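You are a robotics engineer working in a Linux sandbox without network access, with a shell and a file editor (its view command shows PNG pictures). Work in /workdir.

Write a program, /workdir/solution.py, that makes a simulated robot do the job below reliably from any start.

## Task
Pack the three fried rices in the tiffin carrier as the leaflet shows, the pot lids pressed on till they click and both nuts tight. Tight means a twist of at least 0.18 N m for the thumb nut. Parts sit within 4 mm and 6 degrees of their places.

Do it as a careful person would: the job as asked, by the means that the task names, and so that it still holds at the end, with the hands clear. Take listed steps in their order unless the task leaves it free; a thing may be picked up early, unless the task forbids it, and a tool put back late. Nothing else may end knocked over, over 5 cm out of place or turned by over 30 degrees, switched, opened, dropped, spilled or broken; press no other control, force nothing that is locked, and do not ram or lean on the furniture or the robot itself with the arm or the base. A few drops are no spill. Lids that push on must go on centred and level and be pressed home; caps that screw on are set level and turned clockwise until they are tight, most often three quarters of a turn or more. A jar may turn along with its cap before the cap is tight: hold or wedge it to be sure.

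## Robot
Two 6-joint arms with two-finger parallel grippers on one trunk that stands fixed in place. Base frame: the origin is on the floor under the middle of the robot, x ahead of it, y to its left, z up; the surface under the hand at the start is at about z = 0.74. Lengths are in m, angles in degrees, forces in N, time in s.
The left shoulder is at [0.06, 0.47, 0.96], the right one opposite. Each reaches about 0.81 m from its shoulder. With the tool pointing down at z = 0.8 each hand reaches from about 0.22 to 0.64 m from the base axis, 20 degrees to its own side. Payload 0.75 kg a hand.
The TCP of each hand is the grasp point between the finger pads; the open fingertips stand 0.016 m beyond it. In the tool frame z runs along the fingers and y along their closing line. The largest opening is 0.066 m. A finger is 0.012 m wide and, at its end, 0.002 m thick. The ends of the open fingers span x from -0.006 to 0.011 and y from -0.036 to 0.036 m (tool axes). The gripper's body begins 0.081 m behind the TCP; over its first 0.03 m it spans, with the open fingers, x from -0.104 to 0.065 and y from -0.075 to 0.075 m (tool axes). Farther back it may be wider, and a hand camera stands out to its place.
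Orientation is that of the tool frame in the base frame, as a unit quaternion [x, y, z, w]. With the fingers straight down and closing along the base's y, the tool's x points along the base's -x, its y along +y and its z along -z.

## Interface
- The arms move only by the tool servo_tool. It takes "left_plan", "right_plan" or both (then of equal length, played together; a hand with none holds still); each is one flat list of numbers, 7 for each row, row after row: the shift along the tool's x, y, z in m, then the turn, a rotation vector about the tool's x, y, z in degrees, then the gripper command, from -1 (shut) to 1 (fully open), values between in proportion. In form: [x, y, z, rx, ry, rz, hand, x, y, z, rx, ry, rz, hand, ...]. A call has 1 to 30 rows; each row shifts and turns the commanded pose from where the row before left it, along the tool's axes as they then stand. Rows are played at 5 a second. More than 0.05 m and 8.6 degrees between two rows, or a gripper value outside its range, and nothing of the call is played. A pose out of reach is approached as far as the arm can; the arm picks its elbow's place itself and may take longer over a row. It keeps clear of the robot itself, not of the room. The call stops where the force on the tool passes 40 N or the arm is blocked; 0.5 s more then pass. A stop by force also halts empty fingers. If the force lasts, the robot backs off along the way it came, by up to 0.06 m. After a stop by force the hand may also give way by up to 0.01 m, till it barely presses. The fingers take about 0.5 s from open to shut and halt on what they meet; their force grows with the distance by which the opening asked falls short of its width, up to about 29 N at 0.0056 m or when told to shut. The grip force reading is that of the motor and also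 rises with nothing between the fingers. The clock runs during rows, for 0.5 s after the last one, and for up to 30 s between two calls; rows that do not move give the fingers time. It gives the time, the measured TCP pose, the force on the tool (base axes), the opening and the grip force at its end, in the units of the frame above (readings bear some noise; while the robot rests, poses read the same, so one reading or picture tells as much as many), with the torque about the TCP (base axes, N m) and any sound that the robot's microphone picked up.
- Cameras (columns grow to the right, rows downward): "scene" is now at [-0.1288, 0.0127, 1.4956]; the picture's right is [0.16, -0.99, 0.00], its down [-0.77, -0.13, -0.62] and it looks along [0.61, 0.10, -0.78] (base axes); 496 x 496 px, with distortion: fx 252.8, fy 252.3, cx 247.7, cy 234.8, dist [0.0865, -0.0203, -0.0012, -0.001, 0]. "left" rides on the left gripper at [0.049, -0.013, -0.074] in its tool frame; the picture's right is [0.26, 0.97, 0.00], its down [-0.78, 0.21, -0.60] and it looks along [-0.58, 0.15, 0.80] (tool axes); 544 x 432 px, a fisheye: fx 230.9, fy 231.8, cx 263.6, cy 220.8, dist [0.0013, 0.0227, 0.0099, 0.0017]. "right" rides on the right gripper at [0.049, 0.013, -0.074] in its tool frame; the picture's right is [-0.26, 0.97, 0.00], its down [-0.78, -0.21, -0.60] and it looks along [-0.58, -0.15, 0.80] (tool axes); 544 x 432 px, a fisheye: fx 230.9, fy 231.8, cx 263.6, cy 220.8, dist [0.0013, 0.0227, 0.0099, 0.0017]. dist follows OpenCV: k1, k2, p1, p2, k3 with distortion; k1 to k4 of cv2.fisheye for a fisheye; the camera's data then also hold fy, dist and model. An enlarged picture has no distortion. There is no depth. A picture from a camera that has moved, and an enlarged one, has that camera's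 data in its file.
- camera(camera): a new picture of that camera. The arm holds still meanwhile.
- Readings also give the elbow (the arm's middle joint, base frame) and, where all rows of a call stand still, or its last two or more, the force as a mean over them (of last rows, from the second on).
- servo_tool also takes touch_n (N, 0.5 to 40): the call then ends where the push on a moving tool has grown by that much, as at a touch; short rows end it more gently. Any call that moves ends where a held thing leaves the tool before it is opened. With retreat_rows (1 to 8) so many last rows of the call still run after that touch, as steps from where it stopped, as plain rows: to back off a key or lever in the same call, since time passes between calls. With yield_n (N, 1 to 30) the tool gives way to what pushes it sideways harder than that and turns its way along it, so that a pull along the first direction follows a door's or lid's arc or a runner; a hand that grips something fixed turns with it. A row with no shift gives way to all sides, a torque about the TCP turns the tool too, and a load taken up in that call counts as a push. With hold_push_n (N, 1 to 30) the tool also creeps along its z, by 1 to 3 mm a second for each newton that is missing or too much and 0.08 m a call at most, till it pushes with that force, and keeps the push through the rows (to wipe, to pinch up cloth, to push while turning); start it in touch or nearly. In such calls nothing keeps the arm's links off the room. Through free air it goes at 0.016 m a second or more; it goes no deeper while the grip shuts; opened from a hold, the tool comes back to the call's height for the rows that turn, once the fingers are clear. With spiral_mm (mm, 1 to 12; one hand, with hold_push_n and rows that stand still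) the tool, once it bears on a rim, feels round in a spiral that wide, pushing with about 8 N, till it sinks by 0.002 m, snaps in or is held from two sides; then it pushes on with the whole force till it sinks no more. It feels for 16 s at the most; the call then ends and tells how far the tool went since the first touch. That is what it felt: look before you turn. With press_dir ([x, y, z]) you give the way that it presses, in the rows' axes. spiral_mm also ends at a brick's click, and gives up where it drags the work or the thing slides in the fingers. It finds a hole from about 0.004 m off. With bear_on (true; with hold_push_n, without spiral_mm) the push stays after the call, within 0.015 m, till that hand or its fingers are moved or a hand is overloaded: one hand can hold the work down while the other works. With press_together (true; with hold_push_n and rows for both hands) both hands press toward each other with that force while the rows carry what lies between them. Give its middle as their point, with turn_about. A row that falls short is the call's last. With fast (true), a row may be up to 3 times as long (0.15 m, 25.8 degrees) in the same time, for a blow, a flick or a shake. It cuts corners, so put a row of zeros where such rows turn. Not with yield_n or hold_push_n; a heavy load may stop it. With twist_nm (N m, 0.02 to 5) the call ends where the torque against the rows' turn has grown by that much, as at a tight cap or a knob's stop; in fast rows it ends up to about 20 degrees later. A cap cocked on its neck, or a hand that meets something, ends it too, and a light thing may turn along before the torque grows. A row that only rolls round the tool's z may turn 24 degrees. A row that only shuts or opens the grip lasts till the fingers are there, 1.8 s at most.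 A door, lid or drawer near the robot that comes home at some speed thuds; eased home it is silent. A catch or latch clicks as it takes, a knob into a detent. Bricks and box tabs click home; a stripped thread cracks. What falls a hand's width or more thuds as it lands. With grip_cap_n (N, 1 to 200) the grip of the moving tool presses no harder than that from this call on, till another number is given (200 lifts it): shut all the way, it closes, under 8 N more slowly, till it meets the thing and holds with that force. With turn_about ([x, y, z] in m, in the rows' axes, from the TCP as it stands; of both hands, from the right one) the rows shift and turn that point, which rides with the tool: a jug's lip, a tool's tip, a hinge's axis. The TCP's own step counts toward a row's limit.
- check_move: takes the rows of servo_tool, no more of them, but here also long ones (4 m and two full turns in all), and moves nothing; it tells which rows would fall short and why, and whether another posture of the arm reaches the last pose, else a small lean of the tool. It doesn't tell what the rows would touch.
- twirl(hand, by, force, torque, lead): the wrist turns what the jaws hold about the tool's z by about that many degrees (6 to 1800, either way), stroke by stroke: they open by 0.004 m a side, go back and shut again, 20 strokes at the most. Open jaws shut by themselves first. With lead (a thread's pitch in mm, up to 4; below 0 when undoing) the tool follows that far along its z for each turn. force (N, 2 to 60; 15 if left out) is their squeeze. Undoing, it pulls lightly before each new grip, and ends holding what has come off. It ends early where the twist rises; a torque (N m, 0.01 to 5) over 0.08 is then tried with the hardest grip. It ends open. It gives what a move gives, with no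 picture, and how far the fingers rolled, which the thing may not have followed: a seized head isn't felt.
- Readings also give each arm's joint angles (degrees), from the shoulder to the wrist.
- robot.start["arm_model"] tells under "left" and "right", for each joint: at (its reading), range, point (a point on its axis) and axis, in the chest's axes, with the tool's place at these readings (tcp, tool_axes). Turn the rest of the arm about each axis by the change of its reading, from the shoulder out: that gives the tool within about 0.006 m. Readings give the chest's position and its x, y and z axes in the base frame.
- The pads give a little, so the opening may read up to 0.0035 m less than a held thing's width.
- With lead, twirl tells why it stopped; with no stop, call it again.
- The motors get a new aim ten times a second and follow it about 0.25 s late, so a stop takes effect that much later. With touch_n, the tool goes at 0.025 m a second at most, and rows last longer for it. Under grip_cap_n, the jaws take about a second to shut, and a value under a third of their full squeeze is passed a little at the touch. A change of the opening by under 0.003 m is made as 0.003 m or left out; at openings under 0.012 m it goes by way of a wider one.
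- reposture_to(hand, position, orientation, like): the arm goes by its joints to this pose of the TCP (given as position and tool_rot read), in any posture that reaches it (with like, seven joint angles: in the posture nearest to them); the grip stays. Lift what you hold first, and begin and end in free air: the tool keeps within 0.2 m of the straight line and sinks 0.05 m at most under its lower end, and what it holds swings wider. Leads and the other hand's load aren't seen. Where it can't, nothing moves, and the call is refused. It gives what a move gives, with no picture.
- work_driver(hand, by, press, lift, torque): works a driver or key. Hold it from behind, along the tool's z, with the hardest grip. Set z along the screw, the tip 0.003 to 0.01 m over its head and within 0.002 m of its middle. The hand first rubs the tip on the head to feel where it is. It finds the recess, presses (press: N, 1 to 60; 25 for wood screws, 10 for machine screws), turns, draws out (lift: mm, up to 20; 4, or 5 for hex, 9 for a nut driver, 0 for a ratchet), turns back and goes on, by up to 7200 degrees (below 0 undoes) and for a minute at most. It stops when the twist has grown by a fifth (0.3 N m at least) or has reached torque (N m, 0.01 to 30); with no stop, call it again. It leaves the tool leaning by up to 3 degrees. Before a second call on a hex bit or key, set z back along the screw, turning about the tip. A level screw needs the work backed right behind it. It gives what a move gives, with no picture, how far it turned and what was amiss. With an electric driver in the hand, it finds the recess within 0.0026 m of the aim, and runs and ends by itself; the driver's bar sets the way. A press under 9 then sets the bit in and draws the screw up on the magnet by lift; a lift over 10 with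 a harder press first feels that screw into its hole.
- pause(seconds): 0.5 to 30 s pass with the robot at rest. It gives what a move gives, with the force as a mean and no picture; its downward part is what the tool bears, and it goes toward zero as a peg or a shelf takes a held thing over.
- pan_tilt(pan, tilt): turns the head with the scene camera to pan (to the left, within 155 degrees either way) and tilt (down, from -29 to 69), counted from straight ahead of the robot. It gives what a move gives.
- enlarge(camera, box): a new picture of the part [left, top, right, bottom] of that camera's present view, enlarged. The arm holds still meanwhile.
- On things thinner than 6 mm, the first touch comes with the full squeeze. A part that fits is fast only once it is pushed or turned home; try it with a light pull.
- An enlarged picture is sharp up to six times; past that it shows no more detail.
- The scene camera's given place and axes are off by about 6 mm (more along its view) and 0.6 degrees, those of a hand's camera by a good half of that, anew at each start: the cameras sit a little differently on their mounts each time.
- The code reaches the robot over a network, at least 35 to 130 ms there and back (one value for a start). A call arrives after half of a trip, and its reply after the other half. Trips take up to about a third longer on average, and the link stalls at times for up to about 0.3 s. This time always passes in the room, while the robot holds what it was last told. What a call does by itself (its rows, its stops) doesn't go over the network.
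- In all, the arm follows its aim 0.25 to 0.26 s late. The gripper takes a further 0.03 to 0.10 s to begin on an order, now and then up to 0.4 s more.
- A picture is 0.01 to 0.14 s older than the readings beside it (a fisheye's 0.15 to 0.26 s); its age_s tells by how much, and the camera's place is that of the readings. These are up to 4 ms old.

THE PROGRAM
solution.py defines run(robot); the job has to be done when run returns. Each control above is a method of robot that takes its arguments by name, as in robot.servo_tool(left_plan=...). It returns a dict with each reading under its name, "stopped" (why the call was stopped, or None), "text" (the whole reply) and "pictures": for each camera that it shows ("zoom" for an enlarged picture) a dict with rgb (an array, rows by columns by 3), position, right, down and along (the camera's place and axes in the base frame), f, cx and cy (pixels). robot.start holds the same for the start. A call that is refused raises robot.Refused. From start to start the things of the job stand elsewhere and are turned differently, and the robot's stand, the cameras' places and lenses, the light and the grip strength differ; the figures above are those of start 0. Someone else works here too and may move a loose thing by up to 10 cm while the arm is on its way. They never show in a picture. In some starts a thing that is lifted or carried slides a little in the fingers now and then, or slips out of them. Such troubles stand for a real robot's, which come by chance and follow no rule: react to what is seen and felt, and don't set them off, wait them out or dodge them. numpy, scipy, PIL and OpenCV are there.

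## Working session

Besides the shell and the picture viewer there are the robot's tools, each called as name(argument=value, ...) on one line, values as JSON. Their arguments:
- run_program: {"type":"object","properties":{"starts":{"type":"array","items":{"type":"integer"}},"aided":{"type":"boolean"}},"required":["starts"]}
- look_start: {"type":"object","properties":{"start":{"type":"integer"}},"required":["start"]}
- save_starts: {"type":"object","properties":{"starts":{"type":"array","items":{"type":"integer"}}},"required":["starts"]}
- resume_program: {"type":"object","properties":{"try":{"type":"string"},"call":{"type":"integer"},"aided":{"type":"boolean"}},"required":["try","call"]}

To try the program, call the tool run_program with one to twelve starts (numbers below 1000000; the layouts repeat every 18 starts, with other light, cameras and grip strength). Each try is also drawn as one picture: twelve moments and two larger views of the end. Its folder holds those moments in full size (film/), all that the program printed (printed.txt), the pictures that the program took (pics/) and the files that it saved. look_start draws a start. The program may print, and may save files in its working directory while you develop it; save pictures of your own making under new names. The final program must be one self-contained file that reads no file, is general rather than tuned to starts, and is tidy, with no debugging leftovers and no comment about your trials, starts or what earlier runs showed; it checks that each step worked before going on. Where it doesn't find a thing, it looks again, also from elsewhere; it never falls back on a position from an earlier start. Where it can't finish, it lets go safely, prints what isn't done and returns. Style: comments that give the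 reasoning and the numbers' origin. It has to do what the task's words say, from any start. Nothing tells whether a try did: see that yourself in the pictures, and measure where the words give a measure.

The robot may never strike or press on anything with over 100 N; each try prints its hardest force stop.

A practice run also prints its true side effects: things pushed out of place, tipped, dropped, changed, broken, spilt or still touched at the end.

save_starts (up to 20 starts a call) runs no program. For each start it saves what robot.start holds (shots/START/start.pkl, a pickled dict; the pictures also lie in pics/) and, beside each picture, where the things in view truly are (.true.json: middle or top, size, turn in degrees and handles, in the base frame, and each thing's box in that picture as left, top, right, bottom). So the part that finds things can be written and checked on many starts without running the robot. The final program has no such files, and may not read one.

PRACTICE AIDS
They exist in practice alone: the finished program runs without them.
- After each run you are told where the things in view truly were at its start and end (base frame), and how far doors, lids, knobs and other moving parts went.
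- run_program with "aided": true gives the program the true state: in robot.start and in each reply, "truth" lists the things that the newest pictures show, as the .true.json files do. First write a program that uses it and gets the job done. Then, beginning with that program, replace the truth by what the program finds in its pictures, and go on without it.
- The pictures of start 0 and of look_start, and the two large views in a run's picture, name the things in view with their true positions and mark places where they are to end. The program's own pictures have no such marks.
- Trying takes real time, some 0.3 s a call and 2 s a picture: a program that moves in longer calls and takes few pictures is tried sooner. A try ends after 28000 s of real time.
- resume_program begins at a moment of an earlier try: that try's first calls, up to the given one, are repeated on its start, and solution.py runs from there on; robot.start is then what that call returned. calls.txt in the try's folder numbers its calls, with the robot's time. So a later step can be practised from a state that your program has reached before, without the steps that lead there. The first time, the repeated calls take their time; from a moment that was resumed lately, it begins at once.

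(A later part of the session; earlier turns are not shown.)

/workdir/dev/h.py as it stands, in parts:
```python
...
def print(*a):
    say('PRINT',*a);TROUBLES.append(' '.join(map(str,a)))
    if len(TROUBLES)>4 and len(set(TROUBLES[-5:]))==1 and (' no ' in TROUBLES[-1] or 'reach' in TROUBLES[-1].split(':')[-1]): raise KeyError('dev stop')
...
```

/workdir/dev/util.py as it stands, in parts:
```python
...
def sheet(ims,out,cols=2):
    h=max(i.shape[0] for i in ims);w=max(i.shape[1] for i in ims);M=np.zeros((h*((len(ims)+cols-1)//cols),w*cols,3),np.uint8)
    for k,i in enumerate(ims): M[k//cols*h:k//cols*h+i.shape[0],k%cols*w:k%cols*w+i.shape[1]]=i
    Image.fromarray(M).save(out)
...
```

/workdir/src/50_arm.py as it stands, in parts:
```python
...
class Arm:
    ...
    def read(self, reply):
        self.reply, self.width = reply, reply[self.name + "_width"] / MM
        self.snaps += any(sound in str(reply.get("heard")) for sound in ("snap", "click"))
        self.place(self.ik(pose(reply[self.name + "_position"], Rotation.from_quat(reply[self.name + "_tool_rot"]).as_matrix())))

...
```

run_program(starts=[198,199,200,202,203,205,206,207,209,211,213,214], aided=false)

```text
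start 198: the program ran to its end; ended at 1557 s after 877 calls; force stops 0; side effects: none; picture: runs/020_start198/film.png
truly, at the start (base frame, m): red tier middle [0.586, 0.472, 0.774], turned 73.0 degrees; red garnish pot middle [0.49, 0.235, 0.766], turned -166.0 degrees; yellow tier middle [0.499, -0.22, 0.774], turned -90.0 degrees; yellow garnish pot middle [0.383, 0.224, 0.766], turned 116.0 degrees; green tier middle [0.391, 0.426, 0.774], turned 78.0 degrees; green garnish pot middle [0.565, 0.217, 0.766], turned -128.0 degrees; carrier lid middle [0.404, -0.085, 0.764], turned -90.0 degrees; carrier handle middle [0.574, -0.07, 0.771], turned 0.0 degrees; travel chopstick middle [0.639, -0.175, 0.839], turned -90.0 degrees; travel chopstick middle [0.639, -0.225, 0.839], turned -90.0 degrees; bamboo rice paddle middle [0.637, -0.275, 0.824], turned -90.0 degrees; pot lid middle [0.379, 0.165, 0.754], turned -90.0 degrees; pot lid middle [0.379, 0.097, 0.754], turned -90.0 degrees; pot lid middle [0.42, 0.029, 0.754], turned 111.0 degrees; thumb nut middle [0.38, -0.267, 0.756], turned 1.0 degrees; thumb nut middle [0.683, -0.332, 0.749], turned 151.0 degrees
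truly, at the end (base frame, m): red tier middle [0.416, 0.027, 0.778], turned 88.0 degrees; yellow tier middle [0.416, 0.027, 0.824], turned -92.0 degrees; green tier middle [0.416, 0.027, 0.87], turned -92.0 degrees; carrier lid middle [0.416, 0.027, 0.904], turned -20.0 degrees; carrier handle middle [0.415, 0.027, 0.942], turned 88.0 degrees; travel chopstick middle [0.496, 0.054, 0.843], turned -36.0 degrees; travel chopstick middle [0.497, 0.03, 0.843], turned -76.0 degrees; bamboo rice paddle middle [0.497, -0.002, 0.828], turned -92.0 degrees; thumb nut middle [0.417, 0.103, 0.931], turned -180.0 degrees; thumb nut middle [0.412, -0.048, 0.931], turned 83.0 degrees; fire extinguisher middle [0.151, 0.759, 0.759], turned 0.0 degrees
bringing the frame within reach: the right arm: stopped in row 7 (right hand): the held thing left the tool; the commanded pose is now the measured one
the red pot: the red pot is not seen where it was
The carrier is packed.

start 199: the program ran to its end; ended at 1599 s after 893 calls; force stops 0; side effects: none; picture: runs/020_start199/film.png
truly, at the start (base frame, m): red tier middle [0.526, 0.403, 0.774], turned 176.0 degrees; red garnish pot middle [0.346, 0.176, 0.766], turned 47.0 degrees; yellow tier middle [0.399, -0.27, 0.774], turned -90.0 degrees; yellow garnish pot middle [0.219, 0.176, 0.762], turned -85.0 degrees; green tier middle [0.28, 0.343, 0.774], turned -132.0 degrees; green garnish pot middle [0.475, 0.166, 0.766], turned -170.0 degrees; carrier lid middle [0.304, -0.135, 0.764], turned -90.0 degrees; carrier handle middle [0.474, -0.12, 0.771], turned 0.0 degrees; travel chopstick middle [0.539, -0.225, 0.839], turned -90.0 degrees; travel chopstick middle [0.539, -0.275, 0.839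], turned -90.0 degrees; bamboo rice paddle middle [0.537, -0.325, 0.824], turned -90.0 degrees; pot lid middle [0.279, 0.115, 0.754], turned -90.0 degrees; pot lid middle [0.279, 0.047, 0.754], turned -90.0 degrees; pot lid middle [0.309, -0.012, 0.754], turned -13.0 degrees; thumb nut middle [0.243, -0.35, 0.756], turned 142.0 degrees; thumb nut middle [0.297, -0.372, 0.756], turned -146.0 degrees
truly, at the end (base frame, m): red tier middle [0.417, 0.003, 0.778], turned 88.0 degrees; yellow tier middle [0.418, 0.002, 0.824], turned -92.0 degrees; green tier middle [0.417, 0.002, 0.87], turned 88.0 degrees; carrier lid middle [0.417, 0.002, 0.904], turned -153.0 degrees; carrier handle middle [0.417, 0.002, 0.942], turned -92.0 degrees; travel chopstick middle [0.499, 0.027, 0.843], turned -74.0 degrees; travel chopstick middle [0.498, 0.005, 0.843], turned -74.0 degrees; bamboo rice paddle middle [0.496, -0.026, 0.828], turned -92.0 degrees; thumb nut middle [0.419, 0.078, 0.931], turned 5.0 degrees; thumb nut middle [0.413, -0.074, 0.931], turned -156.0 degrees; fire extinguisher middle [0.051, 0.709, 0.759], turned 0.0 degrees
the handle: the right arm: stopped in row 7 (right hand): the held thing left the tool; the commanded pose is now the measured one
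The carrier is packed.

start 200: the program ran to its end; ended at 2020 s after 1326 calls; force stops 0; side effects: none; picture: runs/020_start200/film.png
truly, at the start (base frame, m): red tier middle [0.575, 0.349, 0.774], turned -95.0 degrees; red garnish pot middle [0.573, 0.161, 0.766], turned -14.0 degrees; yellow tier middle [0.449, -0.27, 0.774], turned -90.0 degrees; yellow garnish pot middle [0.306, 0.173, 0.766], turned -169.0 degrees; green tier middle [0.361, 0.356, 0.774], turned 9.0 degrees; green garnish pot middle [0.39, 0.1, 0.766], turned 48.0 degrees; carrier lid middle [0.354, -0.135, 0.764], turned -90.0 degrees; carrier handle middle [0.524, -0.12, 0.771], turned 0.0 degrees; travel chopstick middle [0.589, -0.225, 0.839], turned -90.0 degrees; travel chopstick middle [0.589, -0.275, 0.839], turned -90.0 degrees; bamboo rice paddle middle [0.587, -0.325, 0.824], turned -90.0 degrees; pot lid middle [0.329, 0.115, 0.754], turned -90.0 degrees; pot lid middle [0.294, 0.02, 0.754], turned -93.0 degrees; pot lid middle [0.375, -0.016, 0.754], turned -56.0 degrees; thumb nut middle [0.335, -0.235, 0.756], turned 37.0 degrees; thumb nut middle [0.276, -0.33, 0.751], turned -57.0 degrees
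truly, at the end (base frame, m): red tier middle [0.4, 0.01, 0.778], turned -91.0 degrees; yellow tier middle [0.399, 0.009, 0.824], turned -92.0 degrees; green tier middle [0.399, 0.009, 0.87], turned -92.0 degrees; carrier lid middle [0.399, 0.009, 0.904], turned -47.0 degrees; carrier handle middle [0.399, 0.01, 0.942], turned 88.0 degrees; travel chopstick middle [0.481, 0.016, 0.843], turned -68.0 degrees; travel chopstick middle [0.48, 0.038, 0.843], turned -68.0 degrees; bamboo rice paddle middle [0.481, -0.018, 0.828], turned -92.0 degrees; thumb nut middle [0.401, 0.086, 0.931], turned 38.0 degrees; thumb nut middle [0.397, -0.066, 0.931], turned -84.0 degrees; fire extinguisher middle [0.101, 0.709, 0.759], turned 0.0 degrees
the left nut: the nut does not go on its rod
The carrier is packed.

start 202: the program ran to its end; ended at 1650 s after 894 calls; force stops 0; side effects: none; picture: runs/020_start202/film.png
truly, at the start (base frame, m): red tier middle [0.49, 0.41, 0.774], turned -5.0 degrees; red garnish pot middle [0.369, 0.244, 0.766], turned 11.0 degrees; yellow tier middle [0.399, -0.22, 0.774], turned -90.0 degrees; yellow garnish pot middle [0.272, 0.202, 0.766], turned 118.0 degrees; green tier middle [0.274, 0.405, 0.774], turned -60.0 degrees; green garnish pot middle [0.455, 0.261, 0.766], turned -176.0 degrees; carrier lid middle [0.304, -0.085, 0.764], turned -90.0 degrees; carrier handle middle [0.474, -0.07, 0.771], turned 0.0 degrees; travel chopstick middle [0.539, -0.175, 0.839], turned -90.0 degrees; travel chopstick middle [0.539, -0.225, 0.839], turned -90.0 degrees; bamboo rice paddle middle [0.537, -0.275, 0.824], turned -90.0 degrees; pot lid middle [0.536, 0.281, 0.754], turned -165.0 degrees; pot lid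 middle [0.327, 0.076, 0.754], turned 78.0 degrees; pot lid middle [0.248, 0.033, 0.754], turned -16.0 degrees; thumb nut middle [0.242, -0.213, 0.756], turned -27.0 degrees; thumb nut middle [0.227, -0.288, 0.752], turned 25.0 degrees
truly, at the end (base frame, m): red tier middle [0.415, 0.005, 0.778], turned -90.0 degrees; yellow tier middle [0.416, 0.005, 0.824], turned -90.0 degrees; green tier middle [0.416, 0.005, 0.87], turned 90.0 degrees; carrier lid middle [0.416, 0.006, 0.904], turned -30.0 degrees; carrier handle middle [0.415, 0.006, 0.942], turned -90.0 degrees; travel chopstick middle [0.497, 0.036, 0.843], turned 1.0 degrees; travel chopstick middle [0.497, 0.011, 0.843], turned -34.0 degrees; bamboo rice paddle middle [0.496, -0.021, 0.828], turned -91.0 degrees; thumb nut middle [0.415, 0.081, 0.931], turned 180.0 degrees; thumb nut middle [0.414, -0.071, 0.931], turned 42.0 degrees
the red pot: the red pot is not seen where it was
the left nut: the left arm: stopped in row 7 (left hand): the held thing left the tool; the commanded pose is now the measured one
The carrier is packed.

start 203: the program ran to its end; ended at 1974 s after 905 calls; force stops 1, the hardest at 45 N; side effects: none; picture: runs/020_start203/film.png
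truly, at the start (base frame, m): red tier middle [0.636, 0.334, 0.773], turned -4.0 degrees; red garnish pot middle [0.536, 0.162, 0.766], turned -43.0 degrees; yellow tier middle [0.449, -0.27, 0.774], turned -90.0 degrees; yellow garnish pot middle [0.348, 0.135, 0.766], turned -67.0 degrees; green tier middle [0.431, 0.331, 0.774], turned -77.0 degrees; green garnish pot middle [0.411, 0.164, 0.766], turned -166.0 degrees; carrier lid middle [0.354, -0.135, 0.764], turned -90.0 degrees; carrier handle middle [0.524, -0.12, 0.771], turned 0.0 degrees; travel chopstick middle [0.589, -0.225, 0.839], turned -90.0 degrees; travel chopstick middle [0.589, -0.275, 0.839], turned -90.0 degrees; bamboo rice paddle middle [0.587, -0.325, 0.824], turned -90.0 degrees; pot lid middle [0.285, 0.046, 0.754], turned -4.0 degrees; pot lid middle [0.352, 0.047, 0.754], turned -75.0 degrees; pot lid middle [0.329, -0.021, 0.754], turned -90.0 degrees; thumb nut middle [0.313, -0.334, 0.756], turned -160.0 degrees; tiffin carrier board middle [0.454, 0.03, 0.767], turned -90.0 degrees
truly, at the end (base frame, m): red tier middle [0.377, 0.032, 0.778], turned 154.0 degrees; yellow tier middle [0.377, 0.032, 0.824], turned -26.0 degrees; green tier middle [0.377, 0.032, 0.87], turned -26.0 degrees; carrier lid middle [0.377, 0.032, 0.904], turned 36.0 degrees; carrier handle middle [0.377, 0.032, 0.942], turned 154.0 degrees; travel chopstick middle [0.589, -0.225, 0.839], turned -90.0 degrees; travel chopstick middle [0.589, -0.275, 0.839], turned -90.0 degrees; bamboo rice paddle middle [0.588, -0.325, 0.824], turned -90.0 degrees; thumb nut middle [0.308, 0.065, 0.931], turned 148.0 degrees; thumb nut middle [0.445, -0.002, 0.931], turned 180.0 degrees; fire extinguisher middle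 [0.101, 0.709, 0.759], turned 0.0 degrees
the right nut: the nut is not seen where it was
the right nut: the nut is not seen on its rod
the right nut: the nut is not found
the right nut: the left arm: stopped in row 14 (left hand): the force on the tool passed its limit at 45 N (the readings are from after the stop); the commanded pose is now the measured one
the right nut: the nut is not seen where it was
the right nut: the right arm: stopped in row 7 (right hand): the held thing left the tool; the commanded pose is now the measured one
the right nut: the nut is not seen where it was
the right nut: the right arm: stopped in row 7 (right hand): the held thing left the tool; the commanded pose is now the measured one
the right nut: the nut is not seen where it was
Not done: the right nut, the first chopstick, the second chopstick, the paddle

start 205: the program ran to its end; ended at 1574 s after 875 calls; force stops 0; side effects: none; picture: runs/020_start205/film.png
truly, at the start (base frame, m): red tier middle [0.568, 0.372, 0.774], turned 60.0 degrees; red garnish pot middle [0.417, 0.169, 0.766], turned -96.0 degrees; yellow tier middle [0.449, -0.27, 0.774], turned -90.0 degrees; yellow garnish pot middle [0.293, 0.194, 0.766], turned -150.0 degrees; green tier middle [0.369, 0.33, 0.774], turned -90.0 degrees; green garnish pot middle [0.563, 0.163, 0.766], turned -5.0 degrees; carrier lid middle [0.354, -0.135, 0.764], turned -90.0 degrees; carrier handle middle [0.524, -0.12, 0.771], turned 0.0 degrees; travel chopstick middle [0.589, -0.225, 0.839], turned -90.0 degrees; travel chopstick middle [0.589, -0.275, 0.839], turned -90.0 degrees; bamboo rice paddle middle [0.587, -0.325, 0.824], turned -90.0 degrees; pot lid middle [0.358, 0.165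, 0.754], turned 163.0 degrees; pot lid middle [0.36, 0.019, 0.754], turned 31.0 degrees; pot lid middle [0.281, -0.02, 0.753], turned 102.0 degrees; thumb nut middle [0.327, -0.389, 0.749], turned 119.0 degrees; thumb nut middle [0.554, -0.347, 0.756], turned -71.0 degrees
truly, at the end (base frame, m): red tier middle [0.391, 0.017, 0.778], turned 83.0 degrees; yellow tier middle [0.392, 0.017, 0.824], turned -97.0 degrees; green tier middle [0.392, 0.017, 0.87], turned -97.0 degrees; carrier lid middle [0.391, 0.016, 0.904], turned -38.0 degrees; carrier handle middle [0.391, 0.017, 0.942], turned 83.0 degrees; travel chopstick middle [0.473, 0.014, 0.843], turned -73.0 degrees; travel chopstick middle [0.476, 0.036, 0.843], turned -73.0 degrees; bamboo rice paddle middle [0.469, -0.017, 0.828], turned -96.0 degrees; thumb nut middle [0.401, 0.093, 0.931], turned 177.0 degrees; thumb nut middle [0.382, -0.057, 0.931], turned -17.0 degrees; fire extinguisher middle [0.101, 0.709, 0.759], turned 0.0 degrees
the red pot: the red pot is not seen where it was
The carrier is packed.

start 206: the program ran to its end; ended at 1636 s after 930 calls; force stops 0; side effects: none; picture: runs/020_start206/film.png
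truly, at the start (base frame, m): red tier middle [0.586, 0.459, 0.774], turned 79.0 degrees; red garnish pot middle [0.454, 0.29, 0.766], turned -90.0 degrees; yellow tier middle [0.499, -0.17, 0.774], turned -90.0 degrees; yellow garnish pot middle [0.399, 0.291, 0.766], turned 82.0 degrees; green tier middle [0.418, 0.451, 0.774], turned -96.0 degrees; green garnish pot middle [0.57, 0.26, 0.766], turned -20.0 degrees; carrier lid middle [0.404, -0.035, 0.764], turned -90.0 degrees; carrier handle middle [0.574, -0.02, 0.771], turned 0.0 degrees; travel chopstick middle [0.639, -0.125, 0.839], turned -90.0 degrees; travel chopstick middle [0.639, -0.175, 0.839], turned -90.0 degrees; bamboo rice paddle middle [0.637, -0.225, 0.824], turned -90.0 degrees; pot lid middle [0.42, 0.221, 0.754], turned -119.0 degrees; pot lid middle [0.35, 0.141, 0.754], turned 119.0 degrees; pot lid middle [0.379, 0.079, 0.754], turned -90.0 degrees; thumb nut middle [0.395, -0.287, 0.752], turned 108.0 degrees; thumb nut middle [0.609, -0.289, 0.749], turned -152.0 degrees
truly, at the end (base frame, m): red tier middle [0.415, -0.002, 0.778], turned 92.0 degrees; yellow tier middle [0.415, -0.003, 0.824], turned -89.0 degrees; green tier middle [0.415, -0.003, 0.87], turned 91.0 degrees; carrier lid middle [0.416, -0.004, 0.904], turned -86.0 degrees; carrier handle middle [0.414, -0.002, 0.942], turned 91.0 degrees; travel chopstick middle [0.495, 0.007, 0.843], turned -52.0 degrees; travel chopstick middle [0.496, 0.031, 0.843], turned -14.0 degrees; bamboo rice paddle middle [0.497, -0.025, 0.828], turned -88.0 degrees; thumb nut middle [0.413, 0.074, 0.931], turned 156.0 degrees; thumb nut middle [0.416, -0.078, 0.931], turned 128.0 degrees
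The carrier is packed.

start 207: the program ran to its end; ended at 1781 s after 996 calls; force stops 0; side effects: none; picture: runs/020_start207/film.png
truly, at the start (base frame, m): red tier middle [0.623, 0.349, 0.774], turned -2.0 degrees; red garnish pot middle [0.454, 0.19, 0.766], turned -90.0 degrees; yellow tier middle [0.499, -0.27, 0.774], turned -90.0 degrees; yellow garnish pot middle [0.517, 0.222, 0.766], turned 123.0 degrees; green tier middle [0.408, 0.399, 0.774], turned 98.0 degrees; green garnish pot middle [0.568, 0.157, 0.766], turned -3.0 degrees; carrier lid middle [0.404, -0.135, 0.764], turned -90.0 degrees; carrier handle middle [0.574, -0.12, 0.771], turned 0.0 degrees; travel chopstick middle [0.639, -0.225, 0.839], turned -90.0 degrees; travel chopstick middle [0.639, -0.275, 0.839], turned -90.0 degrees; bamboo rice paddle middle [0.637, -0.325, 0.824], turned -90.0 degrees; pot lid middle [0.327, 0.125, 0.752], turned 92.0 degrees; pot lid middle [0.432, 0.074, 0.754], turned 107.0 degrees; pot lid middle [0.367, 0.064, 0.754], turned -166.0 degrees; thumb nut middle [0.334, -0.386, 0.752], turned 29.0 degrees; thumb nut middle [0.407, -0.368, 0.756], turned -93.0 degrees
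truly, at the end (base frame, m): red tier middle [0.421, 0.031, 0.778], turned 86.0 degrees; yellow tier middle [0.42, 0.03, 0.824], turned -95.0 degrees; green tier middle [0.42, 0.03, 0.87], turned 85.0 degrees; carrier lid middle [0.42, 0.029, 0.904], turned -156.0 degrees; carrier handle middle [0.421, 0.03, 0.942], turned 85.0 degrees; travel chopstick middle [0.504, 0.032, 0.843], turned -86.0 degrees; travel chopstick middle [0.505, 0.053, 0.843], turned -77.0 degrees; bamboo rice paddle middle [0.5, -0.002, 0.828], turned -95.0 degrees; thumb nut middle [0.426, 0.107, 0.931], turned 80.0 degrees; thumb nut middle [0.414, -0.045, 0.931], turned -91.0 degrees; fire extinguisher middle [0.151, 0.709, 0.759], turned 0.0 degrees
the red pot's lid: the cap is held so that it cannot be put in its place
the yellow pot's lid: the cap is held so that it cannot be put in its place
the left nut: the nut is not seen where it was
The carrier is packed.

start 209: the program ran to its end; ended at 901 s after 448 calls; force stops 0; side effects: tiffin pot yellow on the floor; picture: runs/020_start209/film.png
truly, at the start (base frame, m): red tier middle [0.627, 0.412, 0.774], turned 70.0 degrees; red garnish pot middle [0.473, 0.253, 0.766], turned 79.0 degrees; yellow tier middle [0.499, -0.22, 0.774], turned -90.0 degrees; yellow garnish pot middle [0.319, 0.234, 0.762], turned 65.0 degrees; green tier middle [0.412, 0.415, 0.774], turned -116.0 degrees; green garnish pot middle [0.555, 0.23, 0.766], turned -144.0 degrees; carrier lid middle [0.404, -0.085, 0.764], turned -90.0 degrees; carrier handle middle [0.574, -0.07, 0.771], turned 0.0 degrees; travel chopstick middle [0.639, -0.175, 0.839], turned -90.0 degrees; travel chopstick middle [0.639, -0.225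, 0.839], turned -90.0 degrees; bamboo rice paddle middle [0.637, -0.275, 0.824], turned -90.0 degrees; pot lid middle [0.344, 0.121, 0.754], turned -65.0 degrees; pot lid middle [0.417, 0.087, 0.754], turned 177.0 degrees; pot lid middle [0.34, 0.035, 0.754], turned -74.0 degrees; thumb nut middle [0.328, -0.243, 0.752], turned 118.0 degrees; thumb nut middle [0.382, -0.344, 0.754], turned 7.0 degrees
truly, at the end (base frame, m): red tier middle [0.459, 0.057, 0.778], turned 111.0 degrees; yellow tier middle [0.459, 0.057, 0.824], turned -69.0 degrees; green tier middle [0.412, 0.415, 0.774], turned -116.0 degrees; green garnish pot middle [0.555, 0.23, 0.766], turned -144.0 degrees; carrier lid middle [0.373, -0.16, 0.764], turned -91.0 degrees; carrier handle middle [0.574, -0.07, 0.771], turned 0.0 degrees; travel chopstick middle [0.639, -0.175, 0.839], turned -90.0 degrees; travel chopstick middle [0.639, -0.225, 0.839], turned -90.0 degrees; bamboo rice paddle middle [0.637, -0.275, 0.824], turned -90.0 degrees; pot lid middle [0.396, 0.259, 0.754], turned -167.0 degrees; pot lid middle [0.395, 0.18, 0.754], turned 3.0 degrees; thumb nut middle [0.327, -0.243, 0.752], turned 121.0 degrees; thumb nut middle [0.382, -0.344, 0.754], turned 7.0 degrees; fire extinguisher middle [0.151, 0.759, 0.759], turned 0.0 degrees
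the yellow tier: the right arm: stopped in row 5 (right hand): the held thing left the tool; the commanded pose is now the measured one
the yellow pot: the left arm: stopped in row 7 (left hand): the held thing left the tool; the commanded pose is now the measured one
the yellow pot: the yellow pot is not between the fingers
the yellow pot: the yellow pot is not between the fingers
the yellow pot: the yellow pot is not between the fingers
the yellow pot: the yellow pot is not between the fingers
the yellow pot: the yellow pot is not between the fingers
the yellow pot: the yellow pot is not between the fingers
the yellow pot: the yellow pot is not between the fingers
the yellow pot: the yellow pot is not between the fingers
Not done: the yellow pot, the yellow pot's lid, the green tier, the green pot, the green pot's lid, the carrier lid, the handle, the left nut, the right nut, the first chopstick, the second chopstick, the paddle

start 211: the program ran to its end; ended at 1499 s after 906 calls; force stops 0; side effects: none; picture: runs/020_start211/film.png
truly, at the start (base frame, m): red tier middle [0.584, 0.434, 0.774], turned 79.0 degrees; red garnish pot middle [0.393, 0.253, 0.766], turned -128.0 degrees; yellow tier middle [0.449, -0.22, 0.774], turned -90.0 degrees; yellow garnish pot middle [0.29, 0.294, 0.766], turned 139.0 degrees; green tier middle [0.346, 0.457, 0.774], turned 121.0 degrees; green garnish pot middle [0.553, 0.217, 0.766], turned 146.0 degrees; carrier lid middle [0.354, -0.085, 0.764], turned -90.0 degrees; carrier handle middle [0.524, -0.07, 0.771], turned 0.0 degrees; travel chopstick middle [0.589, -0.175, 0.839], turned -90.0 degrees; travel chopstick middle [0.589, -0.225, 0.839], turned -90.0 degrees; bamboo rice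 paddle middle [0.587, -0.275, 0.824], turned -90.0 degrees; pot lid middle [0.315, 0.18, 0.754], turned -52.0 degrees; pot lid middle [0.376, 0.111, 0.754], turned 29.0 degrees; pot lid middle [0.36, 0.038, 0.754], turned -176.0 degrees; thumb nut middle [0.275, -0.319, 0.749], turned 95.0 degrees; thumb nut middle [0.356, -0.196, 0.756], turned -171.0 degrees
truly, at the end (base frame, m): red tier middle [0.393, 0.019, 0.778], turned 89.0 degrees; yellow tier middle [0.393, 0.019, 0.824], turned -92.0 degrees; green tier middle [0.393, 0.019, 0.87], turned 88.0 degrees; carrier lid middle [0.393, 0.018, 0.904], turned -32.0 degrees; carrier handle middle [0.393, 0.02, 0.942], turned 88.0 degrees; travel chopstick middle [0.476, 0.026, 0.843], turned -68.0 degrees; travel chopstick middle [0.475, 0.045, 0.843], turned -75.0 degrees; bamboo rice paddle middle [0.473, -0.009, 0.828], turned -92.0 degrees; thumb nut middle [0.39, -0.057, 0.931], turned 130.0 degrees; thumb nut middle [0.395, 0.095, 0.931], turned -111.0 degrees; fire extinguisher middle [0.101, 0.759, 0.759], turned 0.0 degrees
The carrier is packed.

start 213: the program ran to its end; ended at 1653 s after 954 calls; force stops 0; side effects: none; picture: runs/020_start213/film.png
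truly, at the start (base frame, m): red tier middle [0.561, 0.468, 0.774], turned 28.0 degrees; red garnish pot middle [0.564, 0.267, 0.766], turned -16.0 degrees; yellow tier middle [0.449, -0.17, 0.774], turned -90.0 degrees; yellow garnish pot middle [0.364, 0.333, 0.766], turned 74.0 degrees; green tier middle [0.345, 0.495, 0.774], turned 80.0 degrees; green garnish pot middle [0.479, 0.29, 0.766], turned -90.0 degrees; carrier lid middle [0.354, -0.035, 0.764], turned -90.0 degrees; carrier handle middle [0.524, -0.02, 0.771], turned 0.0 degrees; travel chopstick middle [0.589, -0.125, 0.839], turned -90.0 degrees; travel chopstick middle [0.589, -0.175, 0.839], turned -90.0 degrees; bamboo rice paddle middle [0.587, -0.225, 0.824], turned -90.0 degrees; pot lid middle [0.288, 0.213, 0.754], turned -11.0 degrees; pot lid middle [0.366, 0.179, 0.754], turned 17.0 degrees; pot lid middle [0.329, 0.079, 0.754], turned -90.0 degrees; thumb nut middle [0.354, -0.205, 0.756], turned 74.0 degrees; thumb nut middle [0.318, -0.256, 0.756], turned 104.0 degrees
truly, at the end (base frame, m): red tier middle [0.399, -0.009, 0.778], turned 86.0 degrees; yellow tier middle [0.4, -0.01, 0.824], turned -94.0 degrees; green tier middle [0.4, -0.01, 0.87], turned -94.0 degrees; carrier lid middle [0.4, -0.011, 0.904], turned -110.0 degrees; carrier handle middle [0.4, -0.01, 0.942], turned -94.0 degrees; travel chopstick middle [0.485, 0.016, 0.843], turned -47.0 degrees; travel chopstick middle [0.483, -0.005, 0.843], turned -62.0 degrees; bamboo rice paddle middle [0.481, -0.04, 0.828], turned -94.0 degrees; thumb nut middle [0.405, 0.067, 0.931], turned -17.0 degrees; thumb nut middle [0.394, -0.085, 0.931], turned 25.0 degrees
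bringing the frame within reach: the lid is not seen where it was
The carrier is packed.

start 214: the program ran to its end; ended at 1481 s after 866 calls; force stops 0; side effects: none; picture: runs/020_start214/film.png
truly, at the start (base frame, m): red tier middle [0.629, 0.369, 0.773], turned -74.0 degrees; red garnish pot middle [0.539, 0.185, 0.766], turned 82.0 degrees; yellow tier middle [0.449, -0.27, 0.774], turned -90.0 degrees; yellow garnish pot middle [0.481, 0.284, 0.766], turned -137.0 degrees; green tier middle [0.371, 0.411, 0.774], turned 94.0 degrees; green garnish pot middle [0.44, 0.202, 0.766], turned 142.0 degrees; carrier lid middle [0.354, -0.135, 0.764], turned -90.0 degrees; carrier handle middle [0.524, -0.12, 0.771], turned 0.0 degrees; travel chopstick middle [0.589, -0.225, 0.839], turned -90.0 degrees; travel chopstick middle [0.589, -0.275, 0.839], turned -90.0 degrees; bamboo rice paddle middle [0.587, -0.325, 0.824], turned -90.0 degrees; pot lid middle [0.363, -0.011, 0.754], turned 143.0 degrees; pot lid middle [0.279, 0.19, 0.753], turned 141.0 degrees; pot lid middle [0.389, 0.067, 0.754], turned 111.0 degrees; thumb nut middle [0.356, -0.387, 0.751], turned 114.0 degrees; thumb nut middle [0.294, -0.33, 0.756], turned -118.0 degrees
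truly, at the end (base frame, m): red tier middle [0.418, -0.006, 0.778], turned -87.0 degrees; yellow tier middle [0.418, -0.006, 0.824], turned -88.0 degrees; green tier middle [0.418, -0.006, 0.87], turned -88.0 degrees; carrier lid middle [0.418, -0.005, 0.904], turned -148.0 degrees; carrier handle middle [0.418, -0.005, 0.942], turned 92.0 degrees; travel chopstick middle [0.499, 0.028, 0.843], turned -11.0 degrees; travel chopstick middle [0.498, 0.008, 0.843], turned -78.0 degrees; bamboo rice paddle middle [0.5, -0.027, 0.828], turned -88.0 degrees; thumb nut middle [0.42, -0.081, 0.931], turned -54.0 degrees; thumb nut middle [0.414, 0.071, 0.931], turned -171.0 degrees; fire extinguisher middle [0.101, 0.709, 0.759], turned 0.0 degrees
bringing the frame within reach: the cap is not seen where it was
The carrier is packed.
```

View /workdir/runs/020_start209/film.png

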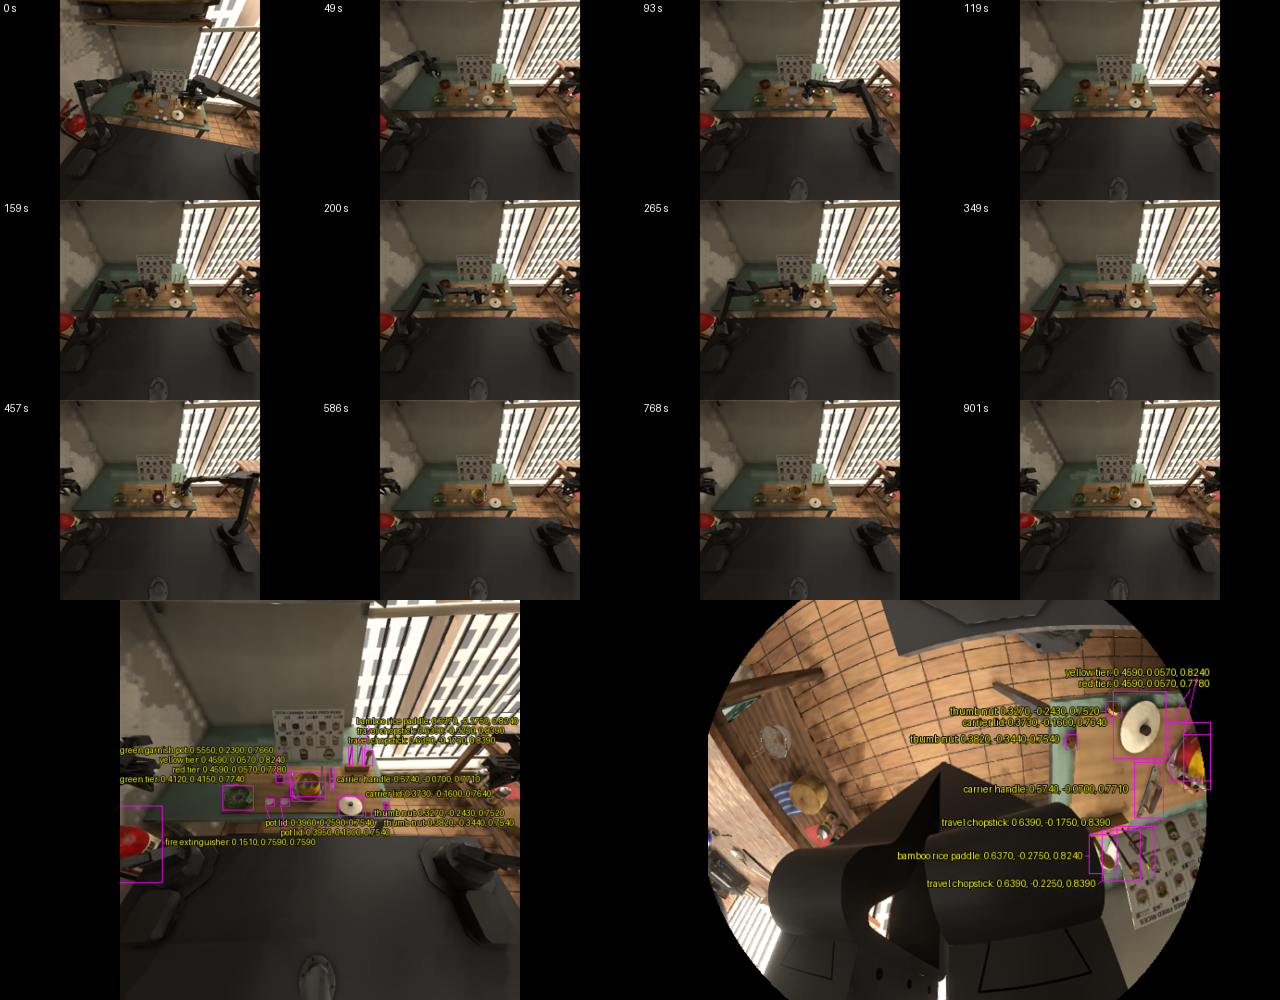

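View /workdir/runs/020_start203/film.png

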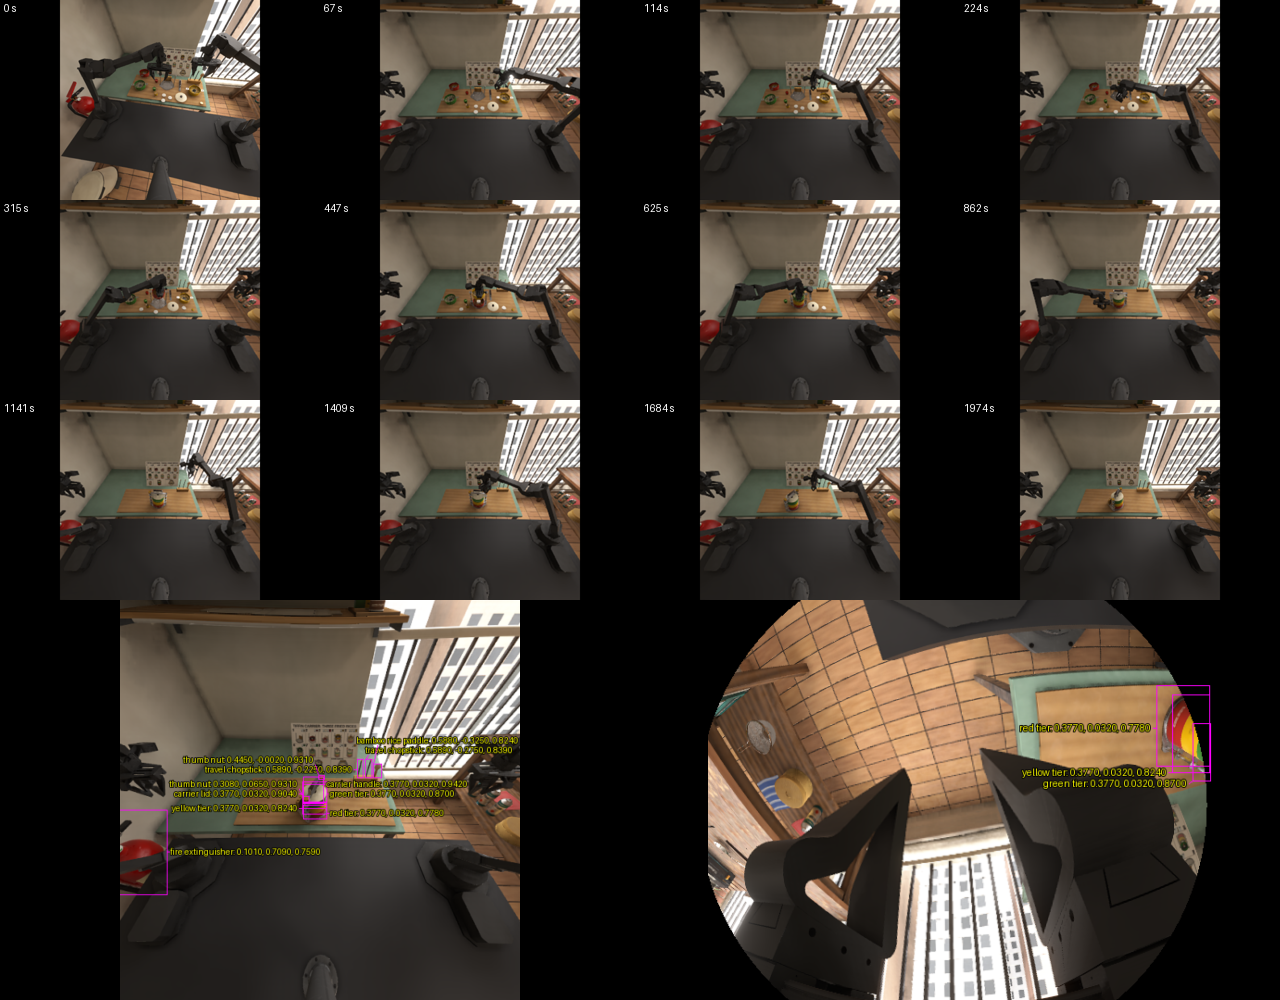

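```bash
cd /workdir; ls runs/020_start209 runs/020_start209/film; ls runs/020_start209/pics | wc -l; head -c 1500 runs/020_start209/calls.txt; echo; grep -n -i "stop\|thud\|heard" runs/020_start209/calls.txt | cut -c1-250 | head -20
```

```text
runs/020_start209:
calls.txt
film
film.png
pics
printed.txt
solution.py

runs/020_start209/film:
00_0s.png
01_49s.png
02_93s.png
03_119s.png
04_159s.png
05_200s.png
06_265s.png
07_349s.png
08_457s.png
09_586s.png
10_768s.png
11_901s.png
362
1 5.8 s servo_tool
2 12.1 s servo_tool
3 13.3 s pan_tilt
4 13.4 s camera
5 13.5 s enlarge
6 13.9 s enlarge
7 14.1 s enlarge
8 14.2 s enlarge
9 14.4 s enlarge
10 14.5 s enlarge
11 14.7 s enlarge
12 14.8 s enlarge
13 48.9 s servo_tool
14 49.0 s camera
15 52.4 s servo_tool
16 52.5 s camera
17 58.4 s servo_tool
18 63.5 s servo_tool
19 63.7 s camera
20 66.8 s servo_tool
21 66.9 s camera
22 75.2 s servo_tool
23 75.3 s camera
24 88.0 s servo_tool
25 88.1 s camera
26 89.8 s servo_tool
27 90.0 s camera
28 91.7 s servo_tool
29 93.2 s servo_tool
30 95.0 s servo_tool
31 96.4 s servo_tool
32 97.8 s servo_tool
33 99.1 s servo_tool
34 101.1 s servo_tool
35 101.2 s camera
36 103.6 s servo_tool
37 103.9 s camera
38 105.6 s servo_tool
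39 107.0 s servo_tool
40 109.0 s servo_tool
41 110.2 s servo_tool
42 112.1 s servo_tool
43 112.2 s camera
44 119.2 s servo_tool
45 120.3 s servo_tool
46 127.1 s servo_tool
47 128.9 s servo_tool
48 129.0 s camera
49 130.8 s servo_tool
50 132.2 s servo_tool
51 133.7 s servo_tool
52 133.9 s camera
53 135.8 s servo_tool
54 137.2 s servo_tool
55 138.4 s servo_tool
56 140.4 s servo_tool
57 140.5 s camera
58 146.3 s servo_tool
59 146.4 s camera
60 148.2 s servo_tool
61 150.1 s servo_tool
62 151.1 s servo_tool
63 152.7 s servo_tool
64 152.8 s camera
65 158.7 s servo_tool
66 158.9 s camera
67 160.5 s servo_tool
68 160.6 s camera
69 162.7 s servo_tool
70 164.1 s servo_tool
71 165.8 s servo_tool
72 167.9 s servo_tool
73 168.0 s camera
74 170.9 s servo_tool
75 171.0 s camera
```

```bash
cd /workdir && cat > /tmp/ls.py <<'EOF'
import sys,glob,json,numpy as np
np.set_printoptions(precision=0,suppress=True)
d=sys.argv[1];lo,hi=int(sys.argv[2]),int(sys.argv[3])
calls=[l.split() for l in open(d+'/calls.txt')]
pc=[c for c in calls if c[3] in('camera','enlarge')]
fs=sorted(glob.glob(d+'/pics/*.json'))
print(len(pc),len(fs),fs[:5]);print(open(fs[5]).read())
for f in fs:
    n=int(f.split('/')[-1].split('_')[0])
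    if lo<=n<=hi:
        j=json.load(open(f));print(f.split('/')[-1],np.array(j['position'])*1e3,np.array(j['along'])*100,j.get('time'))
EOF
python /tmp/ls.py runs/020_start209 0 0; ls runs/020_start209/pics | grep png | tr '\n' ' '; ls runs/020_start203/pics | grep png | tr '\n' ' '
```

```text
178 181 ['runs/020_start209/pics/000_left.json', 'runs/020_start209/pics/000_right.json', 'runs/020_start209/pics/000_scene.json', 'runs/020_start209/pics/006_scene.json', 'runs/020_start209/pics/007_zoom.json']
{"position": [-0.1261, 0.0, 1.4978], "right": [-0.0005, -1.0, 0.0], "down": [-0.765, 0.0004, -0.644], "along": [0.644, -0.0003, -0.765], "f": 1079.8, "cx": 977.3, "cy": 147.7, "age_s": 0.047}
000_left.json [ 366.  187. 1058.] [ 57.  16. -81.] None
000_right.json [ 212. -112. 1155.] [ 57. -16. -81.] None
000_scene.json [-120.   14. 1509.] [ 73.  12. -67.] None
000_left.png 000_right.png 000_scene.png 006_scene.png 007_zoom.png 008_zoom.png 009_zoom.png 010_zoom.png 011_zoom.png 012_zoom.png 013_zoom.png 014_zoom.png 017_left.png 019_left.png 024_right.png 026_right.png 029_right.png 032_right.png 034_right.png 044_right.png 046_right.png 054_right.png 061_left.png 065_left.png 071_left.png 074_left.png 079_left.png 082_left.png 084_left.png 090_left.png 092_left.png 098_left.png 100_left.png 102_left.png 109_left.png 111_left.png 114_left.png 116_left.png 118_left.png 120_left.png 122_left.png 124_left.png 128_left.png 131_left.png 134_left.png 138_left.png 141_left.png 142_zoom.png 146_left.png 147_zoom.png 149_left.png 150_zoom.png 156_left.png 157_zoom.png 167_left.png 168_zoom.png 171_left.png 173_left.png 177_left.png 179_left.png 183_left.png 188_left.png 192_left.png 195_left.png 197_left.png 201_left.png 203_left.png 208_left.png 213_left.png 219_left.png 224_right.png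 226_right.png 230_right.png 236_zoom.png 237_zoom.png 238_zoom.png 239_zoom.png 240_zoom.png 241_zoom.png 242_zoom.png 243_zoom.png 246_left.png 249_right.png 253_right.png 258_right.png 260_right.png 261_zoom.png 268_right.png 269_zoom.png 274_right.png 275_zoom.png 282_right.png 283_zoom.png 288_left.png 290_left.png 294_left.png 300_zoom.png 301_zoom.png 302_zoom.png 303_zoom.png 304_zoom.png 305_zoom.png 306_zoom.png 307_zoom.png 309_left.png 313_right.png 314_zoom.png 317_left.png 318_zoom.png 321_left.png 324_left.png 335_zoom.png 336_zoom.png 337_zoom.png 338_zoom.png 339_zoom.png 340_zoom.png 341_zoom.png 342_zoom.png 345_left.png 350_left.png 364_zoom.png 365_zoom.png 366_zoom.png 367_zoom.png 368_zoom.png 369_zoom.png 370_zoom.png 371_zoom.png 374_right.png 376_right.png 386_zoom.png 387_zoom.png 388_zoom.png 389_zoom.png 390_zoom.png 391_zoom.png 392_zoom.png 393_zoom.png 396_left.png 399_left.png 406_zoom.png 407_zoom.png 408_zoom.png 409_zoom.png 410_zoom.png 411_zoom.png 412_zoom.png 413_zoom.png 416_left.png 419_left.png 428_zoom.png 429_zoom.png 430_zoom.png 431_zoom.png 432_zoom.png 433_zoom.png 434_zoom.png 435_zoom.png 439_left.png 443_left.png 452_zoom.png 453_zoom.png 454_zoom.png 455_zoom.png 456_zoom.png 457_zoom.png 458_zoom.png 459_zoom.png 462_left.png 464_left.png 472_zoom.png 473_zoom.png 474_zoom.png 475_zoom.png 476_zoom.png 477_zoom.png 478_zoom.png 479_zoom.png 482_left.png 484_left.png 000_left.png 000_right.png 000_scene.png 006_scene.png 007_zoom.png 008_zoom.png 009_zoom.png 010_zoom.png 011_zoom.png 012_zoom.png 013_zoom.png 014_zoom.png 017_left.png 019_left.png 023_right.png 026_right.png 029_right.png 030_zoom.png 036_left.png 041_right.png 045_left.png 048_left.png 052_right.png 053_zoom.png 058_left.png 062_left.png 069_left.png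 071_left.png 077_left.png 083_right.png 084_right.png 091_right.png 094_right.png 099_right.png 104_left.png 108_left.png 116_left.png 118_left.png 121_left.png 124_left.png 127_left.png 128_left.png 134_left.png 137_left.png 138_zoom.png 143_left.png 144_zoom.png 146_left.png 147_zoom.png 149_left.png 150_zoom.png 160_left.png 161_zoom.png 165_left.png 167_left.png 172_left.png 174_left.png 176_left.png 178_left.png 183_left.png 185_left.png 187_left.png 191_left.png 194_left.png 197_left.png 202_left.png 206_left.png 211_right.png 213_right.png 217_right.png 219_right.png 220_zoom.png 225_right.png 226_zoom.png 228_right.png 229_zoom.png 231_right.png 232_zoom.png 239_right.png 240_zoom.png 242_right.png 243_zoom.png 250_right.png 251_zoom.png 257_left.png 259_left.png 264_left.png 266_left.png 272_left.png 275_left.png 279_left.png 281_left.png 283_left.png 289_left.png 291_left.png 294_left.png 299_left.png 304_left.png 306_left.png 310_left.png 314_left.png 316_left.png 317_zoom.png 322_left.png 323_zoom.png 328_left.png 329_zoom.png 334_left.png 335_zoom.png 337_left.png 339_left.png 343_left.png 345_left.png 348_left.png 352_left.png 356_left.png 360_right.png 362_right.png 367_right.png 370_right.png 376_right.png 381_right.png 386_right.png 388_right.png 390_right.png 394_right.png 397_right.png 401_right.png 405_right.png 407_right.png 409_right.png 413_right.png 415_right.png 416_zoom.png 422_right.png 423_zoom.png 425_right.png 426_zoom.png 430_right.png 431_zoom.png 433_right.png 434_zoom.png 436_right.png 437_zoom.png 444_right.png 446_right.png 452_right.png 457_left.png 458_zoom.png 460_left.png 461_zoom.png 466_left.png 470_left.png 471_zoom.png 472_right.png 473_zoom.png 475_zoom.png 476_zoom.png 480_zoom.png 481_zoom.png 485_zoom.png 486_zoom.png 490_zoom.png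 491_zoom.png 493_zoom.png 494_zoom.png 496_zoom.png 497_zoom.png 499_zoom.png 500_zoom.png 507_left.png 508_zoom.png 520_left.png 521_zoom.png 534_left.png 535_zoom.png 547_left.png 548_zoom.png 560_left.png 561_zoom.png 575_left.png 576_zoom.png 583_left.png 584_zoom.png 589_right.png 590_zoom.png 593_right.png 594_zoom.png 595_right.png 596_zoom.png 599_zoom.png 600_zoom.png 601_zoom.png 602_zoom.png 603_zoom.png 604_zoom.png 605_zoom.png 606_zoom.png 608_left.png 611_right.png 614_right.png 615_zoom.png 617_right.png 618_zoom.png 620_right.png 621_zoom.png 628_right.png 630_right.png 638_zoom.png 639_zoom.png 640_zoom.png 641_zoom.png 642_zoom.png 643_zoom.png 644_zoom.png 645_zoom.png 648_right.png 649_zoom.png 651_right.png 652_zoom.png 657_right.png 659_right.png 664_right.png 667_right.png 668_zoom.png 671_right.png 672_zoom.png 677_right.png 681_right.png 682_zoom.png 683_left.png 684_zoom.png 687_zoom.png 688_zoom.png 692_zoom.png 693_zoom.png 697_zoom.png 698_zoom.png 702_zoom.png 703_zoom.png 705_zoom.png 706_zoom.png 708_zoom.png 709_zoom.png 715_right.png 716_zoom.png 730_right.png 731_zoom.png 744_right.png 745_zoom.png 758_right.png 759_zoom.png 771_right.png 772_zoom.png 787_right.png 788_zoom.png 797_right.png 798_zoom.png 815_right.png 816_zoom.png 820_zoom.png 821_zoom.png 822_zoom.png 823_zoom.png 824_zoom.png 825_zoom.png 826_zoom.png 827_zoom.png 829_left.png 832_right.png 834_right.png 838_left.png 841_right.png 842_zoom.png 845_left.png 848_right.png 851_right.png 854_zoom.png 855_zoom.png 856_zoom.png 857_zoom.png 858_zoom.png 859_zoom.png 860_zoom.png 861_zoom.png 863_left.png 870_zoom.png 871_zoom.png 872_zoom.png 873_zoom.png 874_zoom.png 875_zoom.png 876_zoom.png 877_zoom.png 879_right.png 880_zoom.png 881_right.png 882_zoom.png 885_zoom.png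 886_zoom.png 887_zoom.png 888_zoom.png 889_zoom.png 890_zoom.png 891_zoom.png 892_zoom.png 894_right.png 895_zoom.png 898_right.png 899_zoom.png 906_zoom.png 907_zoom.png 908_zoom.png 909_zoom.png 910_zoom.png 911_zoom.png 912_zoom.png 913_zoom.png 916_right.png 917_zoom.png 918_right.png 919_zoom.png 922_zoom.png 923_zoom.png 924_zoom.png 925_zoom.png 926_zoom.png 927_zoom.png 928_zoom.png 929_zoom.png 932_right.png 933_zoom.png 935_right.png 936_zoom.png 948_zoom.png 949_zoom.png 950_zoom.png 951_zoom.png 952_zoom.png 953_zoom.png 954_zoom.png 955_zoom.png 957_right.png 958_zoom.png 959_right.png 960_zoom.png 
```

```bash
cd /workdir && cat > dev/sheet.py <<'EOF'
"""contact sheet: sheet.py run out width n1 n2 ..."""
import sys,glob,json,numpy as np,cv2
from PIL import Image
d,out,w=sys.argv[1],sys.argv[2],int(sys.argv[3]);ims=[]
for n in sys.argv[4:]:
    f=glob.glob(f'/workdir/runs/{d}/pics/{int(n):03d}_*.png')[0];im=np.array(Image.open(f).convert('RGB'));im=(255*(im/255.)**.75).astype(np.uint8)
    h=int(w*.8);s=min(w/im.shape[1],h/im.shape[0]);im=cv2.resize(im,None,fx=s,fy=s,interpolation=cv2.INTER_AREA);im=np.pad(im,((0,max(0,h-im.shape[0])),(0,max(0,w-im.shape[1])),(0,0)))[:h,:w].copy()
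    j=json.load(open(f[:-4]+'.json'));cv2.putText(im,f.split('/')[-1][:-4]+' '+str((np.array(j['position'])*1e3).round().astype(int)),(3,14),0,.45,(255,255,0),1);ims.append(im)
c=max(1,1600//w)
while len(ims)%c: ims.append(ims[0]*0)
Image.fromarray(np.vstack([np.hstack(ims[i:i+c]) for i in range(0,len(ims),c)])).save(out,quality=88)
EOF
python dev/sheet.py 020_start209 /tmp/a.jpg 400 230 246 288 290 294 309 313 314 317 318 321 324
python dev/sheet.py 020_start203 /tmp/b.jpg 400 589 590 593 594 595 596 614 615 617 618 630 649
```

```text
(no output)
```

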